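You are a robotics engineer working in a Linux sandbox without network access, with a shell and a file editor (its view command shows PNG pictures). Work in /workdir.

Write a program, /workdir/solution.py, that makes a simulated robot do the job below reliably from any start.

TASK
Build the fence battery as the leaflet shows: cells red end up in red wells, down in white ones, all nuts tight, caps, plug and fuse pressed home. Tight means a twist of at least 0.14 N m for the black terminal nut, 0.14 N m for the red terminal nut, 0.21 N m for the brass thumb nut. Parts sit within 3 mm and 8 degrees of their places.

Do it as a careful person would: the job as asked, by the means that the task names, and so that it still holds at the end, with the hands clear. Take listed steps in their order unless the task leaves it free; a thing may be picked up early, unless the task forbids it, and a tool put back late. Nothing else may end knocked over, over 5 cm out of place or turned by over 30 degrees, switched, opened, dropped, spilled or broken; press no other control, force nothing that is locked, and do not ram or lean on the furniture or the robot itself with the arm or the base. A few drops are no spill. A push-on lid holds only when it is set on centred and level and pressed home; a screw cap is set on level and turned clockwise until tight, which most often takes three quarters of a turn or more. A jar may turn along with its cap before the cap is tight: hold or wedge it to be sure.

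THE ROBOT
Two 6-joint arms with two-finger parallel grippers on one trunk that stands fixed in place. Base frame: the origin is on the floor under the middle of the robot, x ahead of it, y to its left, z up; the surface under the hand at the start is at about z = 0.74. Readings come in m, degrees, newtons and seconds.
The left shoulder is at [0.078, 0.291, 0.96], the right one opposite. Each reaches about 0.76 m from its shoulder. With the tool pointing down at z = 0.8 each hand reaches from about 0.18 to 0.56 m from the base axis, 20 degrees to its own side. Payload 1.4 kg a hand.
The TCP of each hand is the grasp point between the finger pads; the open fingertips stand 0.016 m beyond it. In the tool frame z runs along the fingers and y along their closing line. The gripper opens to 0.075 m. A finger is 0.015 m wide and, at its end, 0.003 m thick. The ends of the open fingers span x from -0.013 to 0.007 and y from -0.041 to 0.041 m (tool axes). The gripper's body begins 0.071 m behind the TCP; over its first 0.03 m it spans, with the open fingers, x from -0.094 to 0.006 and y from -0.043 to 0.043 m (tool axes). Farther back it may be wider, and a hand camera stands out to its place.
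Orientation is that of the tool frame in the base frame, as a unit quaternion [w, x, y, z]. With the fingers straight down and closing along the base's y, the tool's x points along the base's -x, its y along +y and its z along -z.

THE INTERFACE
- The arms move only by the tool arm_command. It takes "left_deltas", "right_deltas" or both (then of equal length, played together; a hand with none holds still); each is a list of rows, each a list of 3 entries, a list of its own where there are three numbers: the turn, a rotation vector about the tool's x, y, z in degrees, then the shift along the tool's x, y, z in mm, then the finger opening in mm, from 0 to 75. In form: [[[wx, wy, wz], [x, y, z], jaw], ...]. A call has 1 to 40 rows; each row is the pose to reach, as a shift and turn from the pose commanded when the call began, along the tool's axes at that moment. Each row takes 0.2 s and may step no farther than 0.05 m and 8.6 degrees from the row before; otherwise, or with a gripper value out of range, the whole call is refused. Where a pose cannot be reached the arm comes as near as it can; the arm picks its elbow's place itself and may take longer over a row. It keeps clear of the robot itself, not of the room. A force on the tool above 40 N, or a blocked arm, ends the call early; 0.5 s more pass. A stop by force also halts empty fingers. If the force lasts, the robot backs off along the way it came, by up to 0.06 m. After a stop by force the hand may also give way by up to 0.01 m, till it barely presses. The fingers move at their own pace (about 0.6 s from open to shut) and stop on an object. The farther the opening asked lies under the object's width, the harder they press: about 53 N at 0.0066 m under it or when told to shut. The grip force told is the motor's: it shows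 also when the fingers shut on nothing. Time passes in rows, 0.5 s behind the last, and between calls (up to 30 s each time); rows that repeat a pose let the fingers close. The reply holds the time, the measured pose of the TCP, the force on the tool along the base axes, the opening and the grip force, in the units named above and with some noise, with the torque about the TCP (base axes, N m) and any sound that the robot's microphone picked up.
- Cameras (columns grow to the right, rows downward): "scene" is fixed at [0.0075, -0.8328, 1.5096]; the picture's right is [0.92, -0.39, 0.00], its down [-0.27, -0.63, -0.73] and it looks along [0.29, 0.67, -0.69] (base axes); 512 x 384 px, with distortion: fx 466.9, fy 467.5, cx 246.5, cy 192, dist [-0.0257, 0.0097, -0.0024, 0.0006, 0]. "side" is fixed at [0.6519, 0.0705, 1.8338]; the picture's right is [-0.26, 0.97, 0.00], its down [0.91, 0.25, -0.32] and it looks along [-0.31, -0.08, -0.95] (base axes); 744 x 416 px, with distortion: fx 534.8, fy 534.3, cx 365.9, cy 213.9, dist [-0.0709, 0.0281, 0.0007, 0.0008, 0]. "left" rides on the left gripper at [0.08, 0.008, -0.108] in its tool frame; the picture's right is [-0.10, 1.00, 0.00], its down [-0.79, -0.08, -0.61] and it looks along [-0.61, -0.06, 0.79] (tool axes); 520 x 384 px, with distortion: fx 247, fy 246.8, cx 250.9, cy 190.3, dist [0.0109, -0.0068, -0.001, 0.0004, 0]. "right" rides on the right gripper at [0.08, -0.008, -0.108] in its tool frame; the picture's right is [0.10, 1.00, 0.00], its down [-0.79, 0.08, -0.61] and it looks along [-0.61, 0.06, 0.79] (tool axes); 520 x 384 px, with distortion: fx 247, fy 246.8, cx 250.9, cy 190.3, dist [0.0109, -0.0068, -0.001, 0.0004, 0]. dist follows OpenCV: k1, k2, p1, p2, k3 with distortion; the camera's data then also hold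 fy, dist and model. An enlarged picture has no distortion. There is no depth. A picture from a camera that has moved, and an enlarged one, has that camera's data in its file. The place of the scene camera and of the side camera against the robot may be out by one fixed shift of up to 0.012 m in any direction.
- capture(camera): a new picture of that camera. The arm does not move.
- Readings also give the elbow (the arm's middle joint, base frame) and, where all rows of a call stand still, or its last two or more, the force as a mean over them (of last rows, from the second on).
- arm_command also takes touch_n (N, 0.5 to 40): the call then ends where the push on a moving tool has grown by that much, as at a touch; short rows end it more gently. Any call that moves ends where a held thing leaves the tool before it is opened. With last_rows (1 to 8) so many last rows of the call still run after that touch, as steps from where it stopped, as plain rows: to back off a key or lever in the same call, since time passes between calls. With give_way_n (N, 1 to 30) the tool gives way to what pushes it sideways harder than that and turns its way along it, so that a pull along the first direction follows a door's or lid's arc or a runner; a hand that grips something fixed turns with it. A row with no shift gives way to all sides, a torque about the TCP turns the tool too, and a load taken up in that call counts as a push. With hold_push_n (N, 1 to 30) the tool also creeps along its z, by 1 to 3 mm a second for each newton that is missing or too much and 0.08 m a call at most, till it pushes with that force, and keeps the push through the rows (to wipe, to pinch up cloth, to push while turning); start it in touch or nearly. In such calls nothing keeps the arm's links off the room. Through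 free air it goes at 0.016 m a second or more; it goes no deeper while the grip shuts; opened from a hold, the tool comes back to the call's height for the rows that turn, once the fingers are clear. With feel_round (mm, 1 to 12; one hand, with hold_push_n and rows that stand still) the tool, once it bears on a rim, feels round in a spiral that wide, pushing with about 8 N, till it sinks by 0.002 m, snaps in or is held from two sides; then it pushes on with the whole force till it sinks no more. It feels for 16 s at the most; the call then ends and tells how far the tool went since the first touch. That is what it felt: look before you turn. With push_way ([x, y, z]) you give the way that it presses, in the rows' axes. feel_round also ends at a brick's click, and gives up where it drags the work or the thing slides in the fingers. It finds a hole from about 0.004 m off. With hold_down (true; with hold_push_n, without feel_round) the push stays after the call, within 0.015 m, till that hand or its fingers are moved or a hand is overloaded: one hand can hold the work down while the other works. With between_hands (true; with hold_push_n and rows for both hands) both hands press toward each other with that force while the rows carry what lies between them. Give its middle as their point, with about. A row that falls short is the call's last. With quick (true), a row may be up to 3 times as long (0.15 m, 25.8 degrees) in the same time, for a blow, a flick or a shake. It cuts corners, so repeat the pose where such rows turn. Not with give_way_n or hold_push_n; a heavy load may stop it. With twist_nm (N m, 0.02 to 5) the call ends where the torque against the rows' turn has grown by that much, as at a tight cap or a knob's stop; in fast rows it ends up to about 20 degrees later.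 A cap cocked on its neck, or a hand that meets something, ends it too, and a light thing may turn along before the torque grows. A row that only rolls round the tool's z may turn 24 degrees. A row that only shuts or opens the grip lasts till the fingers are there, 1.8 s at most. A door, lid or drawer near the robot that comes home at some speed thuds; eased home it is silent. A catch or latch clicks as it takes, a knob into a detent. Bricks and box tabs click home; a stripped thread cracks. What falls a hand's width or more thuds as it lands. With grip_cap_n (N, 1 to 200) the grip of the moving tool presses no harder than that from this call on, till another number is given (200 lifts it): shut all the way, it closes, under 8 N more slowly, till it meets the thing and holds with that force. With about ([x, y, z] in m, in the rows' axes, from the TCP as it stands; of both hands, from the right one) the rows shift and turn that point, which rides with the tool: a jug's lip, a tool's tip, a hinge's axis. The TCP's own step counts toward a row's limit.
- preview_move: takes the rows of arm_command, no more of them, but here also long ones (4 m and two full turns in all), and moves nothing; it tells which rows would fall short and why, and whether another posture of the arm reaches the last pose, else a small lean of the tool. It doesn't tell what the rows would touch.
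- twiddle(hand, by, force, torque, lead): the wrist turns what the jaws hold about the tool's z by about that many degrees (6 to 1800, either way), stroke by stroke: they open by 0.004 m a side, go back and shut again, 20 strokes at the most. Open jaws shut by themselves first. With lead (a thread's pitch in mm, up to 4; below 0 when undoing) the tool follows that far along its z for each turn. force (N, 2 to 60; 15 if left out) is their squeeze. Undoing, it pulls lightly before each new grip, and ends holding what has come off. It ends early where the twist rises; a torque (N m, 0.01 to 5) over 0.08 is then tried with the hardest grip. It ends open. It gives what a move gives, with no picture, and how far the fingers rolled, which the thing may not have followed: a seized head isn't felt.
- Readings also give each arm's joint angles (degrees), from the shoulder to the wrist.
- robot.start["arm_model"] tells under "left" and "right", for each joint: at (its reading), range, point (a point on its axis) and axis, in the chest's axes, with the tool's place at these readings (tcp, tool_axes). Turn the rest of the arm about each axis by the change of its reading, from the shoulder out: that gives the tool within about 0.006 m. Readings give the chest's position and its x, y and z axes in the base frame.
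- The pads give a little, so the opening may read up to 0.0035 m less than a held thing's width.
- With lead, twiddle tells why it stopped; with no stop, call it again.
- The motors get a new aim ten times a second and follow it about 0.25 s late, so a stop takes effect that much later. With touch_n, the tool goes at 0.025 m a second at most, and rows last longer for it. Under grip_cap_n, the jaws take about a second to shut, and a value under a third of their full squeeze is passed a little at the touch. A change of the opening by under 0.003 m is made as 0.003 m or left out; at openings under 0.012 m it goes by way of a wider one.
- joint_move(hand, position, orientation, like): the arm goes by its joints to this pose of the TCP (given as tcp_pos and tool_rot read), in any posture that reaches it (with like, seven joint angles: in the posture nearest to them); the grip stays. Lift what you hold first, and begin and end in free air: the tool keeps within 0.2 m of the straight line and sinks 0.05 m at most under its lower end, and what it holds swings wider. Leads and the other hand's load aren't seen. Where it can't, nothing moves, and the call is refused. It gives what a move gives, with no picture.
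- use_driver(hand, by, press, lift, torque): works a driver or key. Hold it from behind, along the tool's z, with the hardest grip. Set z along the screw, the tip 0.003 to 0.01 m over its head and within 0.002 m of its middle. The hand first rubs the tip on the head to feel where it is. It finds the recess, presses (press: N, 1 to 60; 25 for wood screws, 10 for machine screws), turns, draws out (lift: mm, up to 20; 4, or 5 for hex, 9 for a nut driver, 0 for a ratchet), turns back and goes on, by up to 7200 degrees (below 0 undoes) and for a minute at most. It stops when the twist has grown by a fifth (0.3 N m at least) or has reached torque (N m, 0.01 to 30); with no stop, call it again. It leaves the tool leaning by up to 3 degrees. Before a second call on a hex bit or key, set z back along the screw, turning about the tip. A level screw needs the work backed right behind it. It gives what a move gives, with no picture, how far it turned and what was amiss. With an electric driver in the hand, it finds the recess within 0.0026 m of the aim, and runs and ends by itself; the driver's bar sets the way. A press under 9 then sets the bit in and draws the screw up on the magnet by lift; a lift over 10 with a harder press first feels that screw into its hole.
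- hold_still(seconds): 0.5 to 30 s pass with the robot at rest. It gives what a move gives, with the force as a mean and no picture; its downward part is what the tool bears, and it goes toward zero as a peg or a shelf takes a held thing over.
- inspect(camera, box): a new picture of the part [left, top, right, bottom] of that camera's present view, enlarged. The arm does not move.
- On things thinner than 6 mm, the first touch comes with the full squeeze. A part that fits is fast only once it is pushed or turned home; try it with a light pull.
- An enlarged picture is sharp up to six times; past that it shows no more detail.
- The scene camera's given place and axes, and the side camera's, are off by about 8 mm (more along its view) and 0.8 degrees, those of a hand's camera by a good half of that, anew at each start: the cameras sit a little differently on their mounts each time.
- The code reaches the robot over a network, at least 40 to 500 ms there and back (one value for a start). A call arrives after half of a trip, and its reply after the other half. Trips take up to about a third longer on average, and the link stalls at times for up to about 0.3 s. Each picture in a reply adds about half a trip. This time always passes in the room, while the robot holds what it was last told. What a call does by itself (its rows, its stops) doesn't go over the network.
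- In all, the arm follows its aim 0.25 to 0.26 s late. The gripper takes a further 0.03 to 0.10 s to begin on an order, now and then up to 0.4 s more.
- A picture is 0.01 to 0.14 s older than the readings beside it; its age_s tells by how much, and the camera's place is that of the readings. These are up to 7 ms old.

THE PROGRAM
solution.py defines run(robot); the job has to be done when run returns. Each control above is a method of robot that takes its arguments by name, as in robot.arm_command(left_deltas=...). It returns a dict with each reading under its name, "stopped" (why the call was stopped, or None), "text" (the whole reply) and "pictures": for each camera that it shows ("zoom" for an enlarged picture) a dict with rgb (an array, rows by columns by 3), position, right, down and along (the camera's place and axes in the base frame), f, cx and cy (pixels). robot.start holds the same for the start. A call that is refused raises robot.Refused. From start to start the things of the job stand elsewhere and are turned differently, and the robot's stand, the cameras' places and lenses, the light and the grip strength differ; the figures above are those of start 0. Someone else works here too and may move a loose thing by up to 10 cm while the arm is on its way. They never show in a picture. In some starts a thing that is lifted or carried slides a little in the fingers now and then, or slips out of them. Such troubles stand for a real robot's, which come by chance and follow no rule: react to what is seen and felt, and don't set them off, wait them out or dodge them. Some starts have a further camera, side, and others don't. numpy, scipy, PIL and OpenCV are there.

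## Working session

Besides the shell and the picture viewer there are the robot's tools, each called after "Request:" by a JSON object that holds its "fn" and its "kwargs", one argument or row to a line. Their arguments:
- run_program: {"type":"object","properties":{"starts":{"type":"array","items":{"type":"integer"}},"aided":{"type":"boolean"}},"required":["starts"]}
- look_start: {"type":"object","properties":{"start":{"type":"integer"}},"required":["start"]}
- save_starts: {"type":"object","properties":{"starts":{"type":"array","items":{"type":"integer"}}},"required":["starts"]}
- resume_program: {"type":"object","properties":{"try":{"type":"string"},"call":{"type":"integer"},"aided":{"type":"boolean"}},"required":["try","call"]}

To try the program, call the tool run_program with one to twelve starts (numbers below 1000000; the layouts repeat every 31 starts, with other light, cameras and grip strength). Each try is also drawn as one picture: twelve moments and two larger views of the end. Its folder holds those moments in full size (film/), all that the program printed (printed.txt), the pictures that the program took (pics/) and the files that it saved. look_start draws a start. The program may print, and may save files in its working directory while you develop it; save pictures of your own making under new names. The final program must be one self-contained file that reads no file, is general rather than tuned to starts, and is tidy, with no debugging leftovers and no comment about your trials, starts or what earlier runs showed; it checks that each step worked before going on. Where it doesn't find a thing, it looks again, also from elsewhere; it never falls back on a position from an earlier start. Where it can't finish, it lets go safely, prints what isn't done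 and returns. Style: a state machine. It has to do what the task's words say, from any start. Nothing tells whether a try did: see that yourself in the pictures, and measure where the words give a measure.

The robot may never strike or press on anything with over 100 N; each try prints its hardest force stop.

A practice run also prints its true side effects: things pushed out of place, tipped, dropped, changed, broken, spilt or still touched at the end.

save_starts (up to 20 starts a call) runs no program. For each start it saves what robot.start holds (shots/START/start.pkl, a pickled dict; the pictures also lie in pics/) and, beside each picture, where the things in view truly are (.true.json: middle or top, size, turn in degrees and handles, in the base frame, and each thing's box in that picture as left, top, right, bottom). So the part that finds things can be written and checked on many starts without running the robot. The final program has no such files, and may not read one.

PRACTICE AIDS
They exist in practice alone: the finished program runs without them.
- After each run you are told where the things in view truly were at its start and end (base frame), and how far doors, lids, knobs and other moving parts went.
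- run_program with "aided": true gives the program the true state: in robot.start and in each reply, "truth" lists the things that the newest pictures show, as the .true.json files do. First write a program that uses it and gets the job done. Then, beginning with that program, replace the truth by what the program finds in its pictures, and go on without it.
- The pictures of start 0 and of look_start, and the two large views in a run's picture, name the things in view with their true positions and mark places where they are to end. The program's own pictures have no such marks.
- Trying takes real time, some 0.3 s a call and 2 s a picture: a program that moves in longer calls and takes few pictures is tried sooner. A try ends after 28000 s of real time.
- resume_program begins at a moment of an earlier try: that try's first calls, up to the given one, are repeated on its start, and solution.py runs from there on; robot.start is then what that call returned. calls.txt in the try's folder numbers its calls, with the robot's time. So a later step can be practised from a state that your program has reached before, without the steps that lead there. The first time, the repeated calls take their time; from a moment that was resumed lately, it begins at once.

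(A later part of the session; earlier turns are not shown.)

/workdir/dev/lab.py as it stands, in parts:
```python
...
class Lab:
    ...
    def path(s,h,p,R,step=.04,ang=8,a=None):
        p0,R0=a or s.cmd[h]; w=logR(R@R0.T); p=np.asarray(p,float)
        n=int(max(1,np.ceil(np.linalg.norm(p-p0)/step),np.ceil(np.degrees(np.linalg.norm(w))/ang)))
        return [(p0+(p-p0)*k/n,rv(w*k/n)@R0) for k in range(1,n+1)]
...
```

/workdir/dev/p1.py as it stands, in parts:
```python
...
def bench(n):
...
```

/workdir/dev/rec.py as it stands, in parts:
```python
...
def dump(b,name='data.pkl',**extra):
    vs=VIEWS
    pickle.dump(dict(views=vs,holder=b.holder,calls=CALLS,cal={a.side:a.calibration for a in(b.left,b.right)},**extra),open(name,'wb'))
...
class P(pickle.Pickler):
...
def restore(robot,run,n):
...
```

```bash
cd /workdir; df -h . | tail -1; du -sh runs; ls runs | tail -15; wc -l src/*.py; cat dev/rec.py
```

```text
/dev/vda        252G   62G   20G  76% /
60G	runs
044_start7
045_start7
046_start7
047_start7
048_start7
049_start31
049_start34
049_start36
049_start40
049_start48
049_start49
049_start50
049_start53
049_start55
049_start56
   295 src/a_geom.py
   166 src/b_models.py
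   203 src/c_vision.py
   363 src/d_arm.py
   136 src/e_find.py
   338 src/g_bench.py
   215 src/h_plan.py
   331 src/i_work.py
   208 src/j_job.py
  2255 total
"""dev wrapper: logs views, fits and calls"""
import sys,pickle,time,os,glob,traceback; sys.path[:0]=['/workdir','/workdir/dev']
import core; from core import *
np.set_printoptions(precision=1 if "start" in os.getcwd() else 2,suppress=True,linewidth=200)
LOG=open('log.txt','w'); VIEWS=[]; CALLS=[]; FITS=[]; G={'t':0,'b':None}
def log(*a): print(*a,file=LOG,flush=True)
def v6(x): return np.r_[x[:3]*1000,x[3:]/DEG]
START=int(os.getcwd().split('start')[-1].split('_')[0]) if 'start' in os.getcwd() else 0
def wrapm(cls,name):
    def deco(g):
        f=getattr(cls,name); setattr(cls,name,lambda s,*a,**k:g(f,s,*a,**k))
    return deco
@wrapm(Arm,'look')
def _(f,s,*a,**k):
    v=f(s,*a,**k); v.n=len(VIEWS); v.side=s.side; v.opening=s.opening; v.tag=sys._getframe(2).f_code.co_name; v.drawn=[]
    c=copy(v); c.smooth=c.tones=c.riders=None; c.rgb=cv2.imencode('.jpg',v.rgb,[cv2.IMWRITE_JPEG_QUALITY,95,cv2.IMWRITE_JPEG_SAMPLING_FACTOR,cv2.IMWRITE_JPEG_SAMPLING_FACTOR_444])[1]
    VIEWS.append(c); return v
@wrapm(Bench,'calibrate')
def _(f,s,arm):
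    vs=f(s,arm)
    for v in vs: VIEWS[v.n].pose=v.pose
    return vs
@wrapm(Arm,'send')
def _(f,s,aims,jaw=None,**k):
    ok=f(s,aims,jaw,**k); r=s.reply; G['t']=r['time']
    CALLS.append(dict(side=s.side,n=len(aims),aim=np.array(aims[-1]),goal=s.goal,sag=s.droop,q=s.q,F=s.force,T=np.array(r[s.side+'_ft_torque']),t=r['time'],ok=ok,grip=r[s.side+'_gripper_force'],tool=s.tool(),opening=s.opening))
    return ok
@wrapm(Bench,'learn_from')
def _(f,s,arm,view,fit):
    T=view.tool; f(s,arm,view,fit); log('  learn',view.n,arm.side,'score %.2f n %d'%(fit.score,fit.count),v6(gap(T,s.holder@inv(fit.pose)@T)))
@wrapm(Fit,'__init__')
def _(f,s,views,guess,shape,others,*a,**k):
    f(s,views,guess,shape,others,*a,**k); G['fit']=s; FITS.append(s.score)
    if len(views)==1 and hasattr(views[0],'drawn') and len(views[0].drawn)<6: views[0].drawn.append((s.pose,NAMES.get(id(shape),shape),s.score))
@wrapm(Sighting,'__init__')
def _(f,s,view,kind,guess,*a,**k):
    f(s,view,kind,guess,*a,**k); s.fit=G['fit'].score
    if getattr(view,'tag','') not in('survey','calibrate','find_tray','examine'): log('  sight',view.n,'%.2f (fit %.2f)'%(s.score,s.fit),v6(gap(guess,s.pose)))
@wrapm(Arm,'find_fingers')
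def _(f,s):
    ok=f(s); log('  fingers',s.side,'%.2f'%G['fit'].score,v6(gap(s.given_mount,s.mount))); return ok
@wrapm(Bench,'see_holder')
def _(f,s,arm,near,*a):
    old=s.holder; loc=apply(inv(old),near); n0=len(FITS)
    try: m=f(s,arm,near,*a); log('  holder',VIEWS[-1].n,' '.join('%.2f'%x for x in FITS[n0:]),'n%d'%G['fit'].count,v6(gap(old@frame(loc),m@frame(loc)))); return m
    except Trouble: log('  holder',VIEWS[-1].n,'LOST',FITS[n0:]); raise
@wrapm(Bench,'locate')
def _(f,s,views,kinds,*a):
    t=time.process_time()
    for k in kinds:
        G['agreed']=[]; f(s,views,[k],*a)
        log('  locate',k.name,'scores',' '.join('%.2f'%x.score for x in G['agreed'][:6]),*(None if p.pose is None else ((inv(s.holder)@p.pose)[:3,3].__mul__(1000).round(),round(lean_of(p.pose)/DEG)) for p in s.parts if p.kind is k and not p.fitted))
    log('  locate cpu %.1f'%(time.process_time()-t))
_ag=core.agreed
def agreed(*a): G['agreed']=r=_ag(*a); return r
core.agreed=agreed
@wrapm(Carry,'take_on')
def _(f,s,m):
    f(s,m); part=s.part; take=s.arm.tool() if part.pose is None else part.pose@m.grip; put=m.target@m.grip; H=lambda T:np.arctan2(-T[0,1],T[1,1])/DEG
    log('  plan',part.kind.name,m.arm.side,'turn' if hasattr(m,'sweep') else 'final' if m.final else 'via swing' if m.swing else 'via','cost %.1f tilt %.0f open %d rel %d head %.0f>%.0f sweep %.0f hold %.1f'%(m.cost,np.arccos(-take[2,2])/DEG,m.open_to,getattr(m,'release_to',0),H(take),H(put),getattr(m,'sweep',0)/DEG,apply(m.grip,FINGERTIP)[2]*1000))
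@wrapm(Carry,'measure')
def _(f,s,*a):
    old=s.part.in_hand; r=f(s,*a); log('  inhand',VIEWS[-1].n,'%.2f %.2f n%d'%(*FITS[-2:],G['fit'].count),v6(gap(old,s.part.in_hand)),'y %.1f'%(s.part.in_hand[1,3]*1000),'open %.1f slant %.0f'%(s.arm.opening,s.part.slant/DEG)); return r
@wrapm(Carry,'aim')
def _(f,s):
    r=f(s); log('  AIM',v6(r),'F',s.arm.force); return r
@wrapm(Carry,'resting')
def _(f,s):
    r=f(s); log('  RESTING',v6(r)); return r
@wrapm(Screwing,'turn')
def _(f,s,*a,**k):
    r=f(s,*a,**k); log('  TURN h %.1f ang %.0f tw %.2f'%(s.heights[-1]*1000,r[0]/DEG,r[1]),v6(gap(s.target,s.arm.tool()@s.part.in_hand))[:5],'F',s.arm.force,'open %.1f'%s.arm.opening,'drift',s.drift*1000); return r
@wrapm(Carry,'press')
def _(f,s,force):
    n=len(CALLS); f(s,force); log('  PRESS',[(c['F'],c['ok']) for c in CALLS[n:]])
@wrapm(Carry,'straighten')
def _(f,s):
    n=len(CALLS); f(s); log('  SWING',[(c['grip'],c['F'],(c['tool'][:3,3]*1000).round()) for c in CALLS[n:]][-5:])
@wrapm(Carry,'see_stand')
def _(f,s):
    t=s.target; f(s); log('  STAND',VIEWS[-1].n,'%.2f n%d'%(G['fit'].score,G['fit'].count),v6(gap(t,s.target)))
@wrapm(Carry,'is_fast')
def _(f,s):
    n=len(CALLS); t=s.arm.tool(); r=f(s); log('  PULL',r,[(v6(gap(t,c['tool']))[:3],c['F']) for c in CALLS[n:]]); return r
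@wrapm(Arm,'anchor')
def _(f,s):
    t=s.tool(); t0=s.reply['time']; f(s); log('  anchor',s.side,'adrift',s.adrift,v6(gap(t,s.tool())),'dt %.1f'%(s.reply['time']-t0))
@wrapm(Arm,'settle')
def _(f,s,goal,*a,**k):
    e=v6(gap(goal,s.tool())); n=len(CALLS); r=f(s,goal,*a,**k)
    if sys._getframe(2).f_code.co_name=='line_up': log('  settle',e[:3],'> %.1f'%(r*1000),len(CALLS)-n)
    return r
@wrapm(Carry,'glide')
def _(f,s,goal,*a,**k):
    f(s,goal,*a,**k); log('  glide',v6(gap(goal,s.arm.tool())),'F',s.arm.force)
@wrapm(Carry,'shut')
def _(f,s,*a,**k):
    t=s.arm.tool(); n=len(CALLS)
    try: f(s,*a,**k)
    finally: log('  shut %.1f %.0fN'%(CALLS[n]['opening'],s.arm.reply[s.arm.side+'_gripper_force']),v6(gap(t,s.arm.tool())))
KINDS={k.name:k for k in vars(core).values() if isinstance(k,Kind)}
NAMES={id(k.shape):n for n,k in KINDS.items()}; NAMES.update({id(v):n for n,v in vars(core).items() if isinstance(v,Shape)})
def dump(b,name='data.pkl',**extra):
    vs=VIEWS
    pickle.dump(dict(views=vs,holder=b.holder,calls=CALLS,cal={a.side:a.calibration for a in(b.left,b.right)},**extra),open(name,'wb'))
class Counted:
    def __init__(s,robot,n=0): s.r=robot; s.n=n; s.start=robot.start; s.Refused=robot.Refused
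    def __getattr__(s,k):
        f=getattr(s.r,k)
        def g(**kw):
            s.n+=1; r=f(**kw)
            if r.get('truth'):
                T=r['truth']; T=T.get('things',[]) if isinstance(T,dict) else T; G['truth']=T=[t for t in T if isinstance(t,dict)]; G['H']=next((t.get('centre') for t in T if t.get('name')=='cell holder'),G.get('H'))
            if k not in('inspect','capture'):
                extra=[l for l in r['text'].split('\n') if l.split(':')[0] not in r and not l.startswith('stops so far')]
                extra+=[(k,str(r[k])[:80]) for k in r if k.split('_')[0] not in('left','right','time','text','stopped','pictures','chest position','chest axes','truth') and not k.startswith('stops so far') and 'joints allow' not in k]
                if extra or r['stopped']: log('    !',s.n,r['time'],r['stopped'],extra)
            return r
        return g
class P(pickle.Pickler):
    def persistent_id(s,o):
        if isinstance(o,Kind): return ('k',o.name)
        if isinstance(o,Shape) and id(o) in NAMES: return ('s',NAMES[id(o)])
        if isinstance(o,Step): return ('t',[i for i,x in enumerate(STEPS) if x is o][0])
        if isinstance(o,Counted): return ('r',0)
def save(job):
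    b=job.bench; r=b.left.robot; st,ref=job.state,job.refused; job.state=st.__name__; job.refused=None
    for a in(b.left,b.right): a.reply={k:v for k,v in a.reply.items() if k!='pictures'}
    P(open('ck_%d.pkl'%r.n,'wb')).dump(job); job.state,job.refused=st,ref
def shape_of(n): return KINDS[n].shape if n in KINDS else getattr(core,n)
def restore(robot,run,n):
    r=Counted(robot,n)
    class U(pickle.Unpickler):
        def persistent_load(s,p): return {'k':KINDS.get,'s':shape_of,'t':lambda i:STEPS[i],'r':lambda i:r}[p[0]](p[1])
    job=U(open(sorted(glob.glob(f'/workdir/runs/{run}*'))[0]+'/ck_%d.pkl'%n,'rb')).load(); job.refused=robot.Refused; job.state=getattr(job,job.state,None)
    b=job.bench
    b.arms=b.left,b.right; vars(job).setdefault('detours',0)
    for o,k in((b,'doubted'),(b,'taken'),(b.left,'shunned'),(b.right,'shunned')): vars(o).setdefault(k,[])
    return job
def drive(job,until=None,skip=0):
    """Job.run with logs and checkpoints"""
    try:
        while job.state:
            log('==',job.state.__name__,job.todo[0].kind.name if job.todo else '','call',job.bench.left.robot.n,'t %.0f cpu %.0f'%(G['t'],time.process_time())); save(job)
            if until and until(job): break
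            try: job.state=job.state()
            except (Trouble,job.refused) as e:
                log('TROUBLE',e); job.state=job.troubled(e)
                if skip and job.troubles>=skip and job.todo and len(job.bench.trays)==2:
                    job.give_up(); log('SKIPPED',job.todo.pop(0).kind.name); retire(job); job.part=job.carry=None; job.troubles=job.detours=0; job.state=job.choose
    except Exception: log(traceback.format_exc()); print('CRASH',traceback.format_exc()[-300:])
    finally: dump(job.bench)
def retire(job):
    if job.part and job.part.pose is None: job.bench.parts.remove(job.part)
    elif job.part: job.part.fitted=True
@wrapm(Bench,'examine')
def _(f,s,part):
    try: return f(s,part)
    finally:
        if part.pose is not None:
            T=[t for t in G.get('truth',[]) if 'centre' in t]; m=part.middle; H=G.get('H')
            off=0 if H is None else (np.array(H)-s.holder[:3,3])*[1,1,0]
            t=min(T,key=lambda t:norm(t['centre']-m-off),default=None)
            log('  EXAMINED',(m*1000).round(),'lean %.0f'%(lean_of(part.pose)/DEG),t and (t['name'],t.get('tilt'),((m+off-t['centre'])*1000).round(1)))
_br=core.best_rest
def best_rest(views,kind,*a):
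    t=time.process_time(); r=_br(views,kind,*a); log('  rest',[v.n for v in views],'%.2f'%r[0],'cpu %.1f'%(time.process_time()-t))
    for v in views: v.drawn[:]=[(r[1],kind.name,r[0])]
    return r
core.best_rest=best_rest
class Dropper(Counted):
    """lets the held part fall at a random row of its first travel"""
    job=None; p=1.; late=.25
    def arm_command(s,**kw):
        go=Counted.__getattr__(s,'arm_command'); c=s.job and s.job.carry
        if 'rng' not in vars(s): s.rng=np.random.default_rng(START); s.seen=set()
        names=[f.name for f in traceback.extract_stack()]
        if not(c and c.arm.load and 'travel' in names and 'bring' in names and id(c.part) not in s.seen): return go(**kw)
        s.seen.add(id(c.part)); key=c.arm.side+'_deltas'; rows=kw[key]
        if s.rng.random()>s.p: return go(**kw)
        k=min(len(rows),int(s.rng.integers(1,len(rows)+1) if s.rng.random()<s.late else s.rng.integers(1,8)))
        tail=(rows[k:]+[rows[-1]]*3)[:2]
        r=go(**{key:rows[:k]+[[a,b,min(75,c.move.width+10)] for a,b,_ in tail]+[[*tail[-1][:2],min(75,c.move.width+10)]]*2+[[*tail[-1][:2],0]]*4})
        log('DROP',c.kind.name,'row',k,'of',len(rows),'at',np.round(r[c.arm.side+'_tcp_pos'],3),'open',r[c.arm.side+'_opening'])
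        return dict(r,stopped='dropped by the test')
def stress(robot,steps=None,p=1.,late=.25,skip=4):
    r=Dropper(robot); r.p,r.late=p,late; job=r.job=Job(r)
    if steps is not None: job.todo=[STEPS[i] for i in steps]
    drive(job,skip=skip)
class Rehearsal(Job):
    """a part that was dropped and taken up again is put aside instead of being fitted"""
    def insert(s):
        r=s.bench.left.robot
        if id(s.part) not in vars(r).get('seen',()): s.carry.bring(s.todo[0].mouth+.022)
        c=s.carry; log('RECOVERED',c.kind.name,'in hand lean %.0f'%(lean_of(c.held())/DEG),[(t['name'],t['tilt']) for t in G.get('truth',[]) if norm(t['centre']-c.held()[:3,3])<.04])
        c.go_on(False); c.set_down()
        if c.kind is FUSE: s.part.pose=None
        s.todo.pop(0); retire(s); s.part=s.carry=None; s.troubles=s.detours=0; s.bench.left.shunned=[]; s.bench.right.shunned=[]
        return s.choose
def rehearse(robot,steps,skip=3):
    r=Dropper(robot); r.p,r.late=1,0; job=r.job=Rehearsal(r); job.todo=[STEPS[i] for i in steps]
    drive(job,skip=skip)
```

```bash
cd /workdir; du -sh runs/049_start49/* | sort -h | tail -5; du -sh runs/* | sort -h | tail -30 | awk '{printf "%s %s; ",$1,$2}'; echo; du -ch runs/*/ck_*.pkl | tail -1; du -ch runs/*/pics | tail -1; du -ch runs/*/data.pkl | tail -1; du -ch runs/*/film | tail -1
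```

```text
19M	runs/049_start49/ck_657.pkl
19M	runs/049_start49/ck_664.pkl
19M	runs/049_start49/ck_676.pkl
19M	runs/049_start49/data.pkl
72M	runs/049_start49/pics
991M runs/040_start6; 997M runs/042_start14; 1014M runs/049_start49; 1.1G runs/040_start7; 1.1G runs/042_start12; 1.1G runs/042_start3; 1.1G runs/042_start5; 1.3G runs/040_start11; 1.4G runs/041_start12; 1.4G runs/041_start14; 1.5G runs/041_start2; 1.9G runs/038_start16; 1.9G runs/038_start20; 1.9G runs/038_start4; 2.0G runs/038_start1; 2.0G runs/038_start13; 2.0G runs/038_start15; 2.0G runs/038_start2; 2.0G runs/038_start21; 2.0G runs/038_start23; 2.0G runs/038_start8; 2.0G runs/049_start31; 2.0G runs/049_start36; 2.0G runs/049_start48; 2.0G runs/049_start56; 2.1G runs/049_start53; 2.1G runs/049_start55; 2.2G runs/049_start34; 2.2G runs/049_start40; 2.2G runs/049_start50; 
57G	total
1.3G	total
2.0G	total
352M	total
```

```bash
cd /workdir; cat src/j_job.py; cat src/g_bench.py
```

```text
# ---------------------------------------------------------------- the job

class Job:
    """The state machine: each state is a method that returns the next state."""

    PATIENCE = 10

    def __init__(self, robot):
        self.bench, self.todo, self.troubles, self.detours = Bench(robot), list(STEPS), 0, 0
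        self.bench.parts = [Part(step.kind) for step in STEPS]
        self.refused, self.carry, self.part, self.state = robot.Refused, None, None, self.prepare

    def run(self):
        while self.state:
            try:
                self.state = self.state()
            except (Trouble, self.refused) as trouble:
                self.state = self.troubled(trouble)

    def troubled(self, trouble):
        print('Trouble:', trouble)
        self.troubles += 1
        if self.carry:
            self.carry.arm.shunned.append(self.carry.arm.tool())
        return self.recover if self.troubles < self.PATIENCE else self.give_up

    def entered(self):
        """Whether the part rests in the mouth over its seat."""
        return self.todo[0].entered(gap(self.bench.holder @ self.todo[0].seat, level(self.part.pose[:3, 3]))) and lean_of(self.part.pose) < 20 * DEG

    def prepare(self):
        """Learn how the cameras sit, and find the holder."""
        bench = self.bench
        for arm in bench.arms:
            bench.take_turn(arm)
            bench.check_fingers(arm)
            arm.set_jaw(75, 1)
        bench.find_holder()
        return self.survey

    def survey(self):
        """Calibrate the next arm on the holder, and find its tray and the parts there."""
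        bench = self.bench
        arm, kinds = (bench.left, LEFT_KINDS) if bench.trays else (bench.right, RIGHT_KINDS)
        bench.take_turn(arm)
        views = bench.calibrate(arm)
        if not bench.leaflet:
            bench.find_leaflet(views)
        tiles = bench.find_tray(arm)
        bench.locate(tiles, kinds, .6)
        bench.locate(tiles + views, kinds)
        return self.choose

    def choose(self):
        bench, self.carry = self.bench, None
        if len(bench.trays) < 2:
            return self.prepare if bench.holder is None else self.survey
        if not self.todo:
            return self.finish
        step = self.todo[0]
        if self.part is None:
            seat = (bench.holder @ step.seat)[:3, 3]
            loose = [p for p in bench.parts if p.kind is step.kind and not p.fitted]
            self.part = min(loose, key=lambda p: np.inf if p.pose is None else norm(p.pose[:3, 3] - seat))
        if self.part.pose is None:
            return self.search
        return self.screw if step.twist and self.entered() else self.approach

    def search(self):
        self.bench.look_in_seat(self.part, self.todo[0])
        if self.part.pose is None:
            self.bench.look_for(self.part)
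        return self.choose

    def approach(self):
        """Reach for the part, or first for a neighbour that hems it in."""
        bench, part, step = self.bench, self.part, self.todo[0]
        if askew(part.pose) and not bench.examine(part):
            raise Trouble(f'the {part.kind.name} does not lie where it was seen')
        move = plan_fitting(bench, part, step, self.entered())
        if move.cost > 6 and not self.entered():
            part, move = plan_clearing(bench, part, step, move.cost) or (part, move)
        if part is not self.part and part.kind is step.kind:
            self.part = part
            return self.choose
        if move.cost == np.inf:
            bench.lose(part)
            raise Trouble(f'no arm can take the {part.kind.name} where it lies')
        self.carry = Carry(bench, part, step, move)
        return self.grasp if self.carry.approach() else self.choose

    def grasp(self):
        carry = self.carry
        carry.straddle()
        entered = self.entered()
        carry.shut()
        if entered and carry.move.final:
            return self.seat
        carry.lift()
        carry.measure()
        return self.onward

    def onward(self):
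        move = self.carry.move
        self.detours += not move.final
        return self.insert if move.final else self.give_up if self.detours > self.PATIENCE else self.straighten if move.swing else self.set_down

    def set_down(self):
        self.carry.set_down()
        return self.choose

    def straighten(self):
        self.carry.straighten()
        self.carry.go_on(True)
        return self.onward

    def insert(self):
        self.carry.bring(self.todo[0].mouth + .022)
        self.carry.aim()
        self.carry.enter()
        return self.seat

    def seat(self):
        carry, step = self.carry, self.todo[0]
        for attempt in range(5):
            carry.slide(attempt * 1.5 * DEG)
            if step.twist or step.push or carry.aim()[2] < 2 * MM:
                return self.press if step.push else self.release
        raise Trouble(f'the {step.kind.name} did not go home')

    def press(self):
        carry, step = self.carry, self.todo[0]
        for attempt in range(1, 4):
            if not step.entered(carry.aim()):
                break
            carry.press(step.push + attempt)
            if carry.aim()[2] < (1 + attempt) * MM and carry.is_fast():
                return self.release
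            carry.slide(attempt * 2 * DEG)
        raise Trouble(f'the {step.kind.name} could not be pressed home')

    def release(self):
        self.carry.let_go(self.carry.move.release_to)
        self.carry.withdraw()
        return self.screw if self.todo[0].twist else self.check

    def screw(self):
        self.carry = Screwing(self.bench, self.part, self.todo[0])
        self.carry.approach()
        self.carry.straddle()
        return self.run_down

    def run_down(self):
        self.carry.line_up()
        if self.carry.stalled():
            raise Trouble(f'the {self.part.kind.name} does not go down its thread')
        return self.tighten if self.carry.stroke() else self.run_down

    def tighten(self):
        self.carry.line_up()
        if not self.carry.tighten():
            return self.run_down
        self.carry.withdraw()
        return self.check

    def check(self):
        if not self.todo[0].home(self.carry.resting()):
            raise Trouble(f'the {self.part.kind.name} does not sit in its place')
        self.part.pose, self.part.fitted = self.bench.holder @ self.carry.seat, True
        self.todo.pop(0)
        self.part, self.troubles, self.detours, self.bench.left.shunned, self.bench.right.shunned = None, 0, 0, [], []
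        return self.choose

    def recover(self):
        """Get the hand clear, and go on from what is known."""
        bench, carry = self.bench, self.carry
        bench.left.adrift = bench.right.adrift = True
        if not (carry and carry.back_off()):
            self.carry = None
        if bench.holder_lost:
            bench.find_holder_again()
        if not self.carry:
            return self.choose
        carry.go_on(carry.part is self.part and self.troubles % 3)
        return self.onward

    def give_up(self):
        """Let go as gently as can be, and tell what is left."""
        if self.carry:
            with suppress(Trouble, self.refused):
                if self.carry.back_off():
                    self.carry.go_on(False)
                    self.carry.set_down()
            with suppress(self.refused):
                self.carry.arm.set_jaw(self.carry.move.open_to)
        print('Not done:', '; '.join(step.kind.name for step in self.todo))
        return self.finish

    def finish(self):
        for arm in self.bench.arms:
            with suppress(Trouble, self.refused):
                self.bench.park(arm)
        return None


def run(robot):
    Job(robot).run()

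# ---------------------------------------------------------------- the bench

class Bench:
    """What is known of the table, and the arms that work on it."""

    def __init__(self, robot):
        self.arms = self.left, self.right = Arm(robot, 'left'), Arm(robot, 'right')
        self.holder, self.leaflet, self.trays, self.parts, self.doubted = None, [], [], [], []
        self.holder_lost, self.taken = False, []

    def scene(self, *but):
        """All that is known to stand on the table, as (pose, shape)."""
        fixed = [] if self.holder is None else [(self.holder, HOLDER)]
        return [TABLE] + fixed + self.leaflet + self.trays + [(p.pose, p.kind.shape) for p in self.parts if p not in but and p.pose is not None]

    def tray_of(self, arm):
        return self.trays[arm is self.left][0]

    def fuse_stand(self):
        """The pose of a fuse in its stand on the tray."""
        return self.tray_of(self.left) @ frame([*FUSE_STAND.at, FUSE_STAND.z0 + MM])

    def relief(self, arm, *but):
        return Relief(self.scene(*but) + [(arm.calibration.base(), STAND)])

    # -- moving about

    def travel(self, arm, goal, jaw=None, rest=2):
        """Go to a pose in free air, over whatever stands in the way."""
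        jaw = arm.jaw if jaw is None else jaw
        relief, start = self.relief(arm), arm.tool_at(arm.goal)
        skin = hand_points(arm.opening if arm.load else max(jaw, arm.opening))
        if arm.load:
            skin = np.vstack([skin, apply(arm.load.in_hand, arm.load.kind.skin)])
        routes = []
        for height in min(start[2, 3], goal[2, 3]) + np.array([0, .02, .04, .06, .085, .11, .14, .17, .2]):
            over = [raised(pose, max(0, height - pose[2, 3])) for pose in (start, goal)]
            up, down = arm.line(start, over[0], .025), arm.line(over[1], goal, .025)
            across = arm.steps(up[-1], [arm.solve(over[1])[0]])
            angles = np.array(arm.steps(up[-1], across, .008, 2 * DEG))
            poses = arm.tool_at(angles)
            ends = np.minimum(*(norm(gap(poses, pose) * [1, 1, 1, .1, .1, .1], axis=1) for pose in (start, goal)))
            points = apply(raised(poses, -np.minimum(ends * .6, .028)), skin)
            short = (np.minimum(ends * .4, .012) - 2 * MM - np.minimum(relief.room(points), arm.chain.clearance(angles) - 8 * MM)).max()
            routes.append((max(short, 0), len(routes), [up, across, down]))
            if short <= 0:
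                break
        path, last = [], arm.goal
        for leg in min(routes)[2]:
            if np.abs(leg[-1] - last).max() > 1e-3:
                path, last = path + path[-1:] + leg, leg[-1]
        if not arm.follow(path or [last], jaw, rest):
            arm.shunned.append(goal)
            raise Trouble(f'the {arm.side} arm was stopped on its way')

    def park(self, arm):
        spot = frame([.22, arm.sign * .44, .97], pointing(arm.sign * 25 * DEG, 10 * DEG))
        if norm(apply(arm.calibration.base(), spot[:3, 3]) - arm.tool()[:3, 3]) > .03:
            self.travel(arm, arm.calibration.base() @ spot, rest=0)

    def check_fingers(self, arm):
        for y, tilt in ((.14, 5), (.05, 15), (.22, 0)):
            self.travel(arm, frame([.3, arm.sign * y - .08, .96], pointing(0, tilt * DEG)))
            if arm.find_fingers():
                return
        raise Trouble(f'the {arm.side} fingers did not show clearly in their camera')

    def other(self, arm):
        return self.left if arm is self.right else self.right

    def take_turn(self, arm):
        """Have the other arm make room."""
        self.park(self.other(arm))

    # -- looking

    def in_sight(self, arm, tools, points):
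        """For each tool pose, whether all the points show above the fingers and, where they can, beyond the shelf."""
        camera = tools @ arm.mount
        uv, tips = arm.pixels(camera, points), arm.pixels(arm.mount, np.array([[.007, 0, .02]]))[0]
        eye, spots = (apply(inv(arm.calibration.base()), p) for p in (camera[..., None, :3, 3], points))
        passing = spots + (eye - spots) * (SHELF_EDGE[2] - spots[:, 2:]) / (eye[..., 2:] - spots[:, 2:])
        hidden = (passing[..., 0] < SHELF_EDGE[0]) & (spots[:, 0] > SHELF_EDGE[0] + .03)
        return ((uv > 2) & (uv < [CAMERA_SIZE[0] - 2, tips[1]])).all((-1, -2)) & ~hidden.any(-1)

    def vantage(self, arm, points, far=.24, heading=0., slant=20 * DEG, lowest=.9):
        """A tool pose from which the camera sees the points: best that far off, along that heading and slant."""
        target, relief = points.mean(0), self.relief(arm)
        grid = np.meshgrid(np.arange(-90, 91, 30) * DEG, np.arange(0, 51, 10) * DEG, np.array([10, 18, 26]) * DEG, far * np.array([1, 1.2, 1.45, 1.8]))
        turned, tilt, off, distance = (g.ravel() for g in grid)
        tilt = tilt - 10 * DEG
        rot = pointing(arm.bearing(target) + turned, tilt)
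        sight = np.c_[-np.sin(off), 0 * off, np.cos(off)] * distance[:, None] + arm.mount[:3, 3]
        tools = frame(target - (rot @ sight[..., None])[..., 0], rot)
        cost = (np.abs(turned - heading) + 2 * np.abs(tilt + off - slant) + 1.5 * (distance / far - 1) + 3 * arm.dislike(tools)
                + 5 * ~self.in_sight(arm, tools, points) + 50 * (arm.spare(tools) < 4 * DEG) + 50 * (tools[:, 2, 3] < lowest))
        skin = hand_points(75)
        for k in np.argsort(cost):
            if cost[k] < 50 and relief.room(apply(raised(tools[k], -.015), skin)) > .01:
                return tools[k]
        return None

    def learn_from(self, arm, view, fit):
        """Tell the arm's calibration where this fit of the holder puts its camera."""
        pose = self.holder @ inv(fit.pose) @ view.pose
        lever = np.eye(6)
        lever[:3, 3:] = -skew(pose[:3, 3] - self.holder[:3, 3])
        lever = lever @ np.kron(np.eye(2), self.holder[:3, :3])
        arm.calibration.learn(view.q, view.way, pose, lever @ inv(fit.info + np.eye(6)) @ lever.T)

    def find_holder(self):
        arm = self.right
        for pos, yaw, tilt in (((.32, -.12, .98), 0, 18), ((.28, -.2, .97), 0, 3), ((.42, -.08, .98), 0, 25),
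                               ((.32, -.02, .97), 0, 12), ((.34, -.3, .98), 0, 20)):
            self.travel(arm, frame(pos, pointing(yaw * DEG, tilt * DEG)))
            view = arm.look()
            fit = spot_holder(view)
            if fit:
                tcp = frame(arm.tool()[:3, 3])
                upright = tcp @ frame(rot=turn(np.cross(fit.pose[:3, 2], UP))) @ inv(tcp) @ fit.pose
                self.holder = level([*upright[:2, 3], TABLE_Z], yaw_of(upright))
                self.learn_from(arm, view, fit)
                return
        raise Trouble('the cell holder was not found')

    def find_holder_again(self):
        """Look for the holder, with all that is fitted to it, after it has been moved."""
        fitted = [(inv(self.holder) @ p.pose, p.kind.shape) for p in self.parts if p.fitted]
        for arm, heading in product((self.right, self.left), np.array([0, 45, -45]) * DEG):
            self.take_turn(arm)
            if self.go_to_see(arm, apply(self.holder, circle(.17, 4) - [.04, 0, 0]), .38, heading, lowest=.99):
                fit = spot_holder(arm.look(), fitted)
                if fit:
                    self.shift_holder(level([*fit.pose[:2, 3], TABLE_Z], yaw_of(fit.pose)))
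                    self.holder_lost = False
                    return
        raise Trouble('the cell holder was not found again')

    def gaze(self, arm, target, heading, tilt, roll, far):
        """A tool pose from which the camera sees the target clear of the fingers; None if there is none."""
        rot = pointing(arm.bearing(target) + heading * DEG, tilt * DEG) @ about(0, roll * DEG)
        pos = target - rot @ (unit(np.array([-.33, 0, .94])) * far + arm.mount[:3, 3])
        pos[2] = max(pos[2], .925)
        return frame(pos, rot) if arm.spare(frame(pos, rot)) > 0 and pos[0] > .22 else None

    def calibrate(self, arm):
        """Learn the arm's errors from views of the holder; returns these views."""
        target, views = apply(self.holder, [-.01, 0, .03]), []
        for heading, tilt, roll, far in ((0, 20, 0, .33), (35, 30, -6, .3), (60, 8, 6, .27), (20, 0, -6, .26), (0, 36, 6, .28),
                                         (-25, 5, 6, .3), (-60, 10, -6, .27), (-40, 30, 0, .3), (0, 12, 0, .23)):
            goals = (self.gaze(arm, target, heading, tilt + more, roll, far + more * .002) for more in range(0, 40, 6))
            goal = next((g for g in goals if g is not None), None)
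            if goal is None:
                continue
            self.travel(arm, goal)
            view = arm.look(apply(self.holder, HOLDER.corners * 1.15) if arm.calibration.seen else None)
            fit = Fit([view], self.holder, HOLDER, [], [.01] * 3 + [.03] * 3, .013) if arm.calibration.seen else None
            if not fit or fit.score < .62:
                fit = spot_holder(view)
            if fit:
                self.learn_from(arm, view, fit)
                view.pose = self.holder @ inv(fit.pose) @ view.pose
                views.append(view)
        if len(arm.calibration.seen) < 4:
            raise Trouble(f'the {arm.side} camera saw too little of the holder')
        return views

    def see_holder(self, arm, near):
        """The holder's pose as this arm sees it round a point; what is known of its place follows suit."""
        corners = apply(self.holder, HOLDER.corners)
        view, others = arm.look(corners[norm((corners - near)[:, :2], axis=1) < .1], 3), self.scene()[2:]
        spread = [.002, .002, .001, .004, .004, .01]
        fit = Fit([view], self.holder, HOLDER, others, spread, 4 * MM, 2 * MM)
        if fit.score < .5:
            guess = search([view], self.holder, HOLDER, others, [.016, .016, 0, 6 * DEG], 2 * MM, 5 * MM)[0]
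            fit = plainest(iter([fit, Fit([view], guess, HOLDER, others, spread, 4 * MM, 2 * MM)]))
        if fit.score < .3:
            self.holder_lost = True
            raise Trouble('the cell holder is not where it was seen')
        local = apply(inv(fit.pose), near)
        self.shift_holder(level([*near[:2], TABLE_Z], yaw_of(fit.pose)) @ frame([*-local[:2], 0]))
        return fit.pose

    def shift_holder(self, pose):
        for part in self.parts:
            if part.fitted:
                part.pose = pose @ inv(self.holder) @ part.pose
        self.holder = pose

    def find_leaflet(self, views):
        """Where the leaflet stands behind the holder; if it does not show, the room there is kept free."""
        pose, score = search(views, self.holder @ frame([.24, 0, 0]), LEAFLET, self.scene(), [.1, .08, 0, 16 * DEG], 6 * MM, 8 * MM)
        self.leaflet = [(pose if score > .3 else self.holder @ frame([.17, 0, 0]), LEAFLET)]

    def find_tray(self, arm):
        """Find the tray on this arm's side of the holder; returns close views of it and of the table round it."""
        shape, guess, views = LEFT_TRAY if arm is self.left else RIGHT_TRAY, self.holder @ frame([.03, arm.sign * .3, 0]), []
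        for heading in np.array([0, 45, -45]) * DEG:
            if self.go_to_see(arm, apply(guess, circle(.16, 4)), .38, heading, lowest=.98):
                views.append(arm.look())
                pose, score = search(views, guess, shape, self.scene(), [.11, .07, 0, 14 * DEG], 6 * MM, 10 * MM)
                if score > .35:
                    tiles = self.survey(arm, self.patches(pose))
                    pose = search(tiles, pose, shape, self.scene(), [.012, .012, 0, 2 * DEG], 2 * MM, 10 * MM)[0]
                    fit = Fit(tiles, pose, shape, self.scene(), [.004, .004, 1e-5, 1e-5, 1e-5, .02], 8 * MM, 5 * MM)
                    self.trays.append((fit.pose, shape))
                    return tiles
        raise Trouble(f'the {arm.side} tray was not found')

    def go_to_see(self, arm, points, *how, **more):
        pose = self.vantage(arm, points, *how, **more)
        if pose is not None:
            self.travel(arm, pose)
        return pose is not None

    @staticmethod
    def patches(tray):
        """Spots that cover a tray and the table round it."""
        return apply(tray, [(x, y * (-1) ** i, .015) for i, x in enumerate((.16, .04, -.08, -.2)) for y in (-.14, 0, .14)])

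    def survey(self, arm, spots, heading=0.):
        """Pictures of the patches of table round these spots."""
        views = []
        for spot in spots:
            patch = spot + circle(.11, 8)
            eye = (arm.tool() @ arm.mount)[:3, 3]
            if not views or not self.in_sight(arm, arm.tool(), patch) or unit(eye - spot)[2] < .78:
                self.go_to_see(arm, patch, .33, heading, lowest=.93)
            views.append(arm.look(patch))
        return views

    # -- parts

    def locate(self, views, kinds, least=.45):
        """Find in these views the parts of these kinds whose places are not known."""
        for kind in kinds:
            missing = [p for p in self.parts if p.kind is kind and p.pose is None and p.in_hand is None]
            known, sightings = [thing for thing in self.scene()[1:] if thing[1] not in (LEFT_TRAY, RIGHT_TRAY)], []
            rounds = [(kind.standing, None), (kind.fallen, None)]
            if any(p.last_seen is not None for p in missing):
                rounds.append((kind.standing + kind.fallen + kind.propped, Relief(self.scene())))
            for rests, ledges in rounds if missing else ():
                parts = [(p.pose, p.kind.shape) for p in self.parts
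                         if p.pose is not None and p.kind is not GUARD and (p.kind is kind or not (ledges and p.fitted))]
                found = [(score, view, pose) for view in views if rests
                         for score, pose in candidates(view.without(parts), kind, rests, self.trays, known, ledges, len(missing) + 1)
                         if self.may_lie(view, kind, pose)]
                found = sorted(found, key=lambda f: -f[0])[:5 * len(missing) + 3]
                for _, view, pose in found:
                    sightings.append(Sighting(view, kind, pose, self.scene()))
                    sightings[-1].score *= 1 - .15 * min(1, 4 * abs(np.sin(2 * lean_of(pose))))
                best = agreed(sightings, known, [at for k, at in self.doubted if k is kind])
                if len(best) >= len(missing) and best[len(missing) - 1].score > .6:
                    break
            for part, seen in zip(missing, best if missing else ()):
                part.pose = grounded(self.trays, kind, seen.pose) if seen.score > least else None

    def may_lie(self, view, kind, pose):
        """Whether this is a free place on a tray, on the holder or on the table."""
        middle = apply(pose, kind.shape.middle)
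        ring = middle * [1, 1, 0] + TABLE_Z * UP + circle(kind.shape.radius + .012, 24)
        ground = LOOKS['table'](*view.sample(view.smooth, view.pixels(ring)[None])[0].T)
        ground |= cast(self.scene(), view.pose[:3, 3], unit(ring - view.pose[:3, 3]))[2] != 'table'
        taken = any(norm(p.middle - middle) < .016 for p in self.parts if p.pose is not None)
        above = heights(self.scene(*self.parts), middle[None])[0] < max(middle[2], TRAY_Z + .015)
        return above and not taken and (on_tray(self.trays, middle) or ground.mean() > .65)

    def supported(self, kind, pose):
        """Whether a part can stay in this pose: a fuse stands upright only in its stand or its slot."""
        slots = self.fuse_stand()[:3, 3], apply(self.holder, np.r_[FUSE_SLOT, 0] * MM)
        return kind is not FUSE or askew(pose) or any(norm((pose[:3, 3] - slot)[:2]) < .02 for slot in slots)

    def lose(self, part):
        part.last_seen, part.pose = part.middle, None
        self.doubted.append((part.kind, part.last_seen))

    def examine(self, part):
        """Look closely from several sides at a part that may lie in any way; True if it is there."""
        kind, others, views = part.kind, self.scene(part), []
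        arm, points = min(self.arms, key=lambda arm: abs(arm.reach(part.middle) - .3)), kind.shape.around(part.pose, .02)
        self.take_turn(arm)
        for heading, slant in (0, 0), (60, 25), (-60, 25):
            if self.go_to_see(arm, points, .21, heading * DEG, slant * DEG):
                views.append(arm.look(points))
        foot = np.r_[part.middle[:2], apply(part.pose, kind.shape.corners)[:, 2].min()]
        guesses = [part.pose] + [moved(rest, foot) for rest in kind.standing + kind.fallen + kind.propped]
        score, pose = best_rest(views, kind, [guess for guess in guesses if self.supported(kind, guess)], others)
        if score > .33:
            part.pose = grounded(self.trays, kind, pose)
        else:
            self.lose(part)
        return part.pose is not None

    def look_in_seat(self, part, step):
        """See whether a part that was lost near its seat has come to rest there."""
        seat, shape = self.holder @ step.seat, part.kind.shape
        arm = self.left if step.seat[1, 3] > 0 else self.right
        if part.last_seen is None or norm((part.last_seen - seat[:3, 3])[:2]) > .06:
            return
        self.take_turn(arm)
        points = np.vstack([shape.around(raised(seat, height), 6 * MM) for height in (0, step.mouth)])
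        if self.go_to_see(arm, points, slant=30 * DEG, lowest=.92):
            seat, view = self.see_holder(arm, seat[:3, 3]) @ step.seat, arm.look(points)
            seen = max((Sighting(view, part.kind, raised(seat, height), self.scene(), seated=True)
                        for height in np.arange(0, step.mouth + 4 * MM, 8 * MM)), key=lambda s: s.score)
            part.pose = seen.pose if seen.score > .45 else None

    def look_for(self, part):
        """Search for a lost part: round the place where it was last, then everywhere, from changing sides."""
        near = self.tray_of(self.left if part.kind in LEFT_KINDS else self.right)[:3, 3] if part.last_seen is None else part.last_seen
        first = self.left if apply(inv(self.holder), near)[1] > 0 else self.right
        close = near * [1, 1, 0] + TRAY_Z * UP + np.vstack([[0, 0, 0], circle(.11, 6)])
        middle = apply(self.holder, [(x, y, .01) for x, y in ((-.14, -.07), (-.14, .07), (.15, .07), (.15, -.07))])
        rounds = [(first, close, 0)]
        for heading in np.array([0, 60, -60]) * DEG:
            for arm in first, self.other(first):
                rounds.append((arm, np.vstack([self.patches(self.tray_of(arm)), middle]), heading))
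        for arm, spots, heading in rounds:
            self.take_turn(arm)
            views = self.survey(arm, spots, heading)
            for _ in range(3):
                self.locate(views, [part.kind], .3 if heading or spots is close else .4)
                if part.pose is None:
                    break
                if not part.kind.fallen or self.examine(part):
                    return
            part.last_seen = near
        raise Trouble(f'a {part.kind.name} was not found')

    def free_spots(self, part):
        """Places on the trays at which a part can be set down."""
        grid = [(x, y, .009) for x in np.arange(-.135, .14, .03) for y in np.arange(-.105, .11, .03)]
        spots = np.vstack([apply(pose, grid) for pose, _ in self.trays])
        reach = max(.022, part.kind.shape.radius * .7)
        ground = spots[:, None] + 2 * MM * UP + np.vstack([circle(reach * k, 16) for k in (.1, .55, 1)])
        tried = [any(norm(spot - other) < .04 for other in self.taken) for spot in spots]
        return spots[(Relief(self.scene(part)).room(ground) >= .008) & ~np.array(tried)]
```

```bash
cd /workdir; grep -n "ck_\|first_job\|def job_at\|def views_of" dev/t_*.py | head -30; cd dev; cat > /tmp/sz.py <<'E'
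import sys,os; sys.path[:0]=['/workdir','/workdir/dev']
os.chdir('/tmp')
from rec import *
class R: start={}; Refused=Exception
j=restore(R(),'049_start49',657)
import io
def size(o):
    f=io.BytesIO(); P(f).dump(o); return len(f.getvalue())
j.state=None; j.refused=None
for k,v in vars(j.bench).items(): print(k,size(v) if k not in('arms',) else '')
for k,v in vars(j.bench.left).items(): print(' ',k,size(v))
E
python3 /tmp/sz.py
```

```text
dev/t_exam.py:6:    d,get=views_of(run); cks=sorted(int(f.split('ck_')[1][:-4]) for f in glob.glob(f'/workdir/runs/{run}/ck_*'))
dev/t_fuse.py:8:    job=first_job(run); b=job.bench; full(b,17); part=b.parts[17]; home=b.trays[1][0]; res=[]
dev/t_hold.py:7:def job_at(run,n): return rec.restore(R,run,n)
dev/t_lie.py:5:def first_job(run):
dev/t_lie.py:19:    job=first_job(run); b=job.bench; cells=[p for p in b.parts if p.kind in(CELL_UP,CELL_DOWN)]; poses=[p.pose for p in cells]; res=[]; t=time.process_time()
dev/t_s.py:3:    return sorted(int(f.split('ck_')[1][:-4]) for f in glob.glob(f'/workdir/runs/{run}/ck_*.pkl'))
dev/t_s3.py:3:def cks(run): return sorted(int(f.split('ck_')[1][:-4]) for f in glob.glob(f'/workdir/runs/{run}/ck_*.pkl'))
dev/t_slant.py:3:    job=first_job(run); b=job.bench; full(b,17); part=b.parts[17]; s=''
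arms 
left 10305
right 11347
holder 278
leaflet 300
trays 483
parts 3718
doubted 5
holder_lost 4
taken 5
  robot 21
  side 19
  sign 5
  chain 1320
  way 196
  jaw 21
  load 4
  shunned 5
  droop 196
  droop_weight 196
  reply 1719
  q 196
  opening 21
  force 172
  aim 196
  goal 196
  adrift 4
  lens 175
  given_mount 278
  calibration 7636
```

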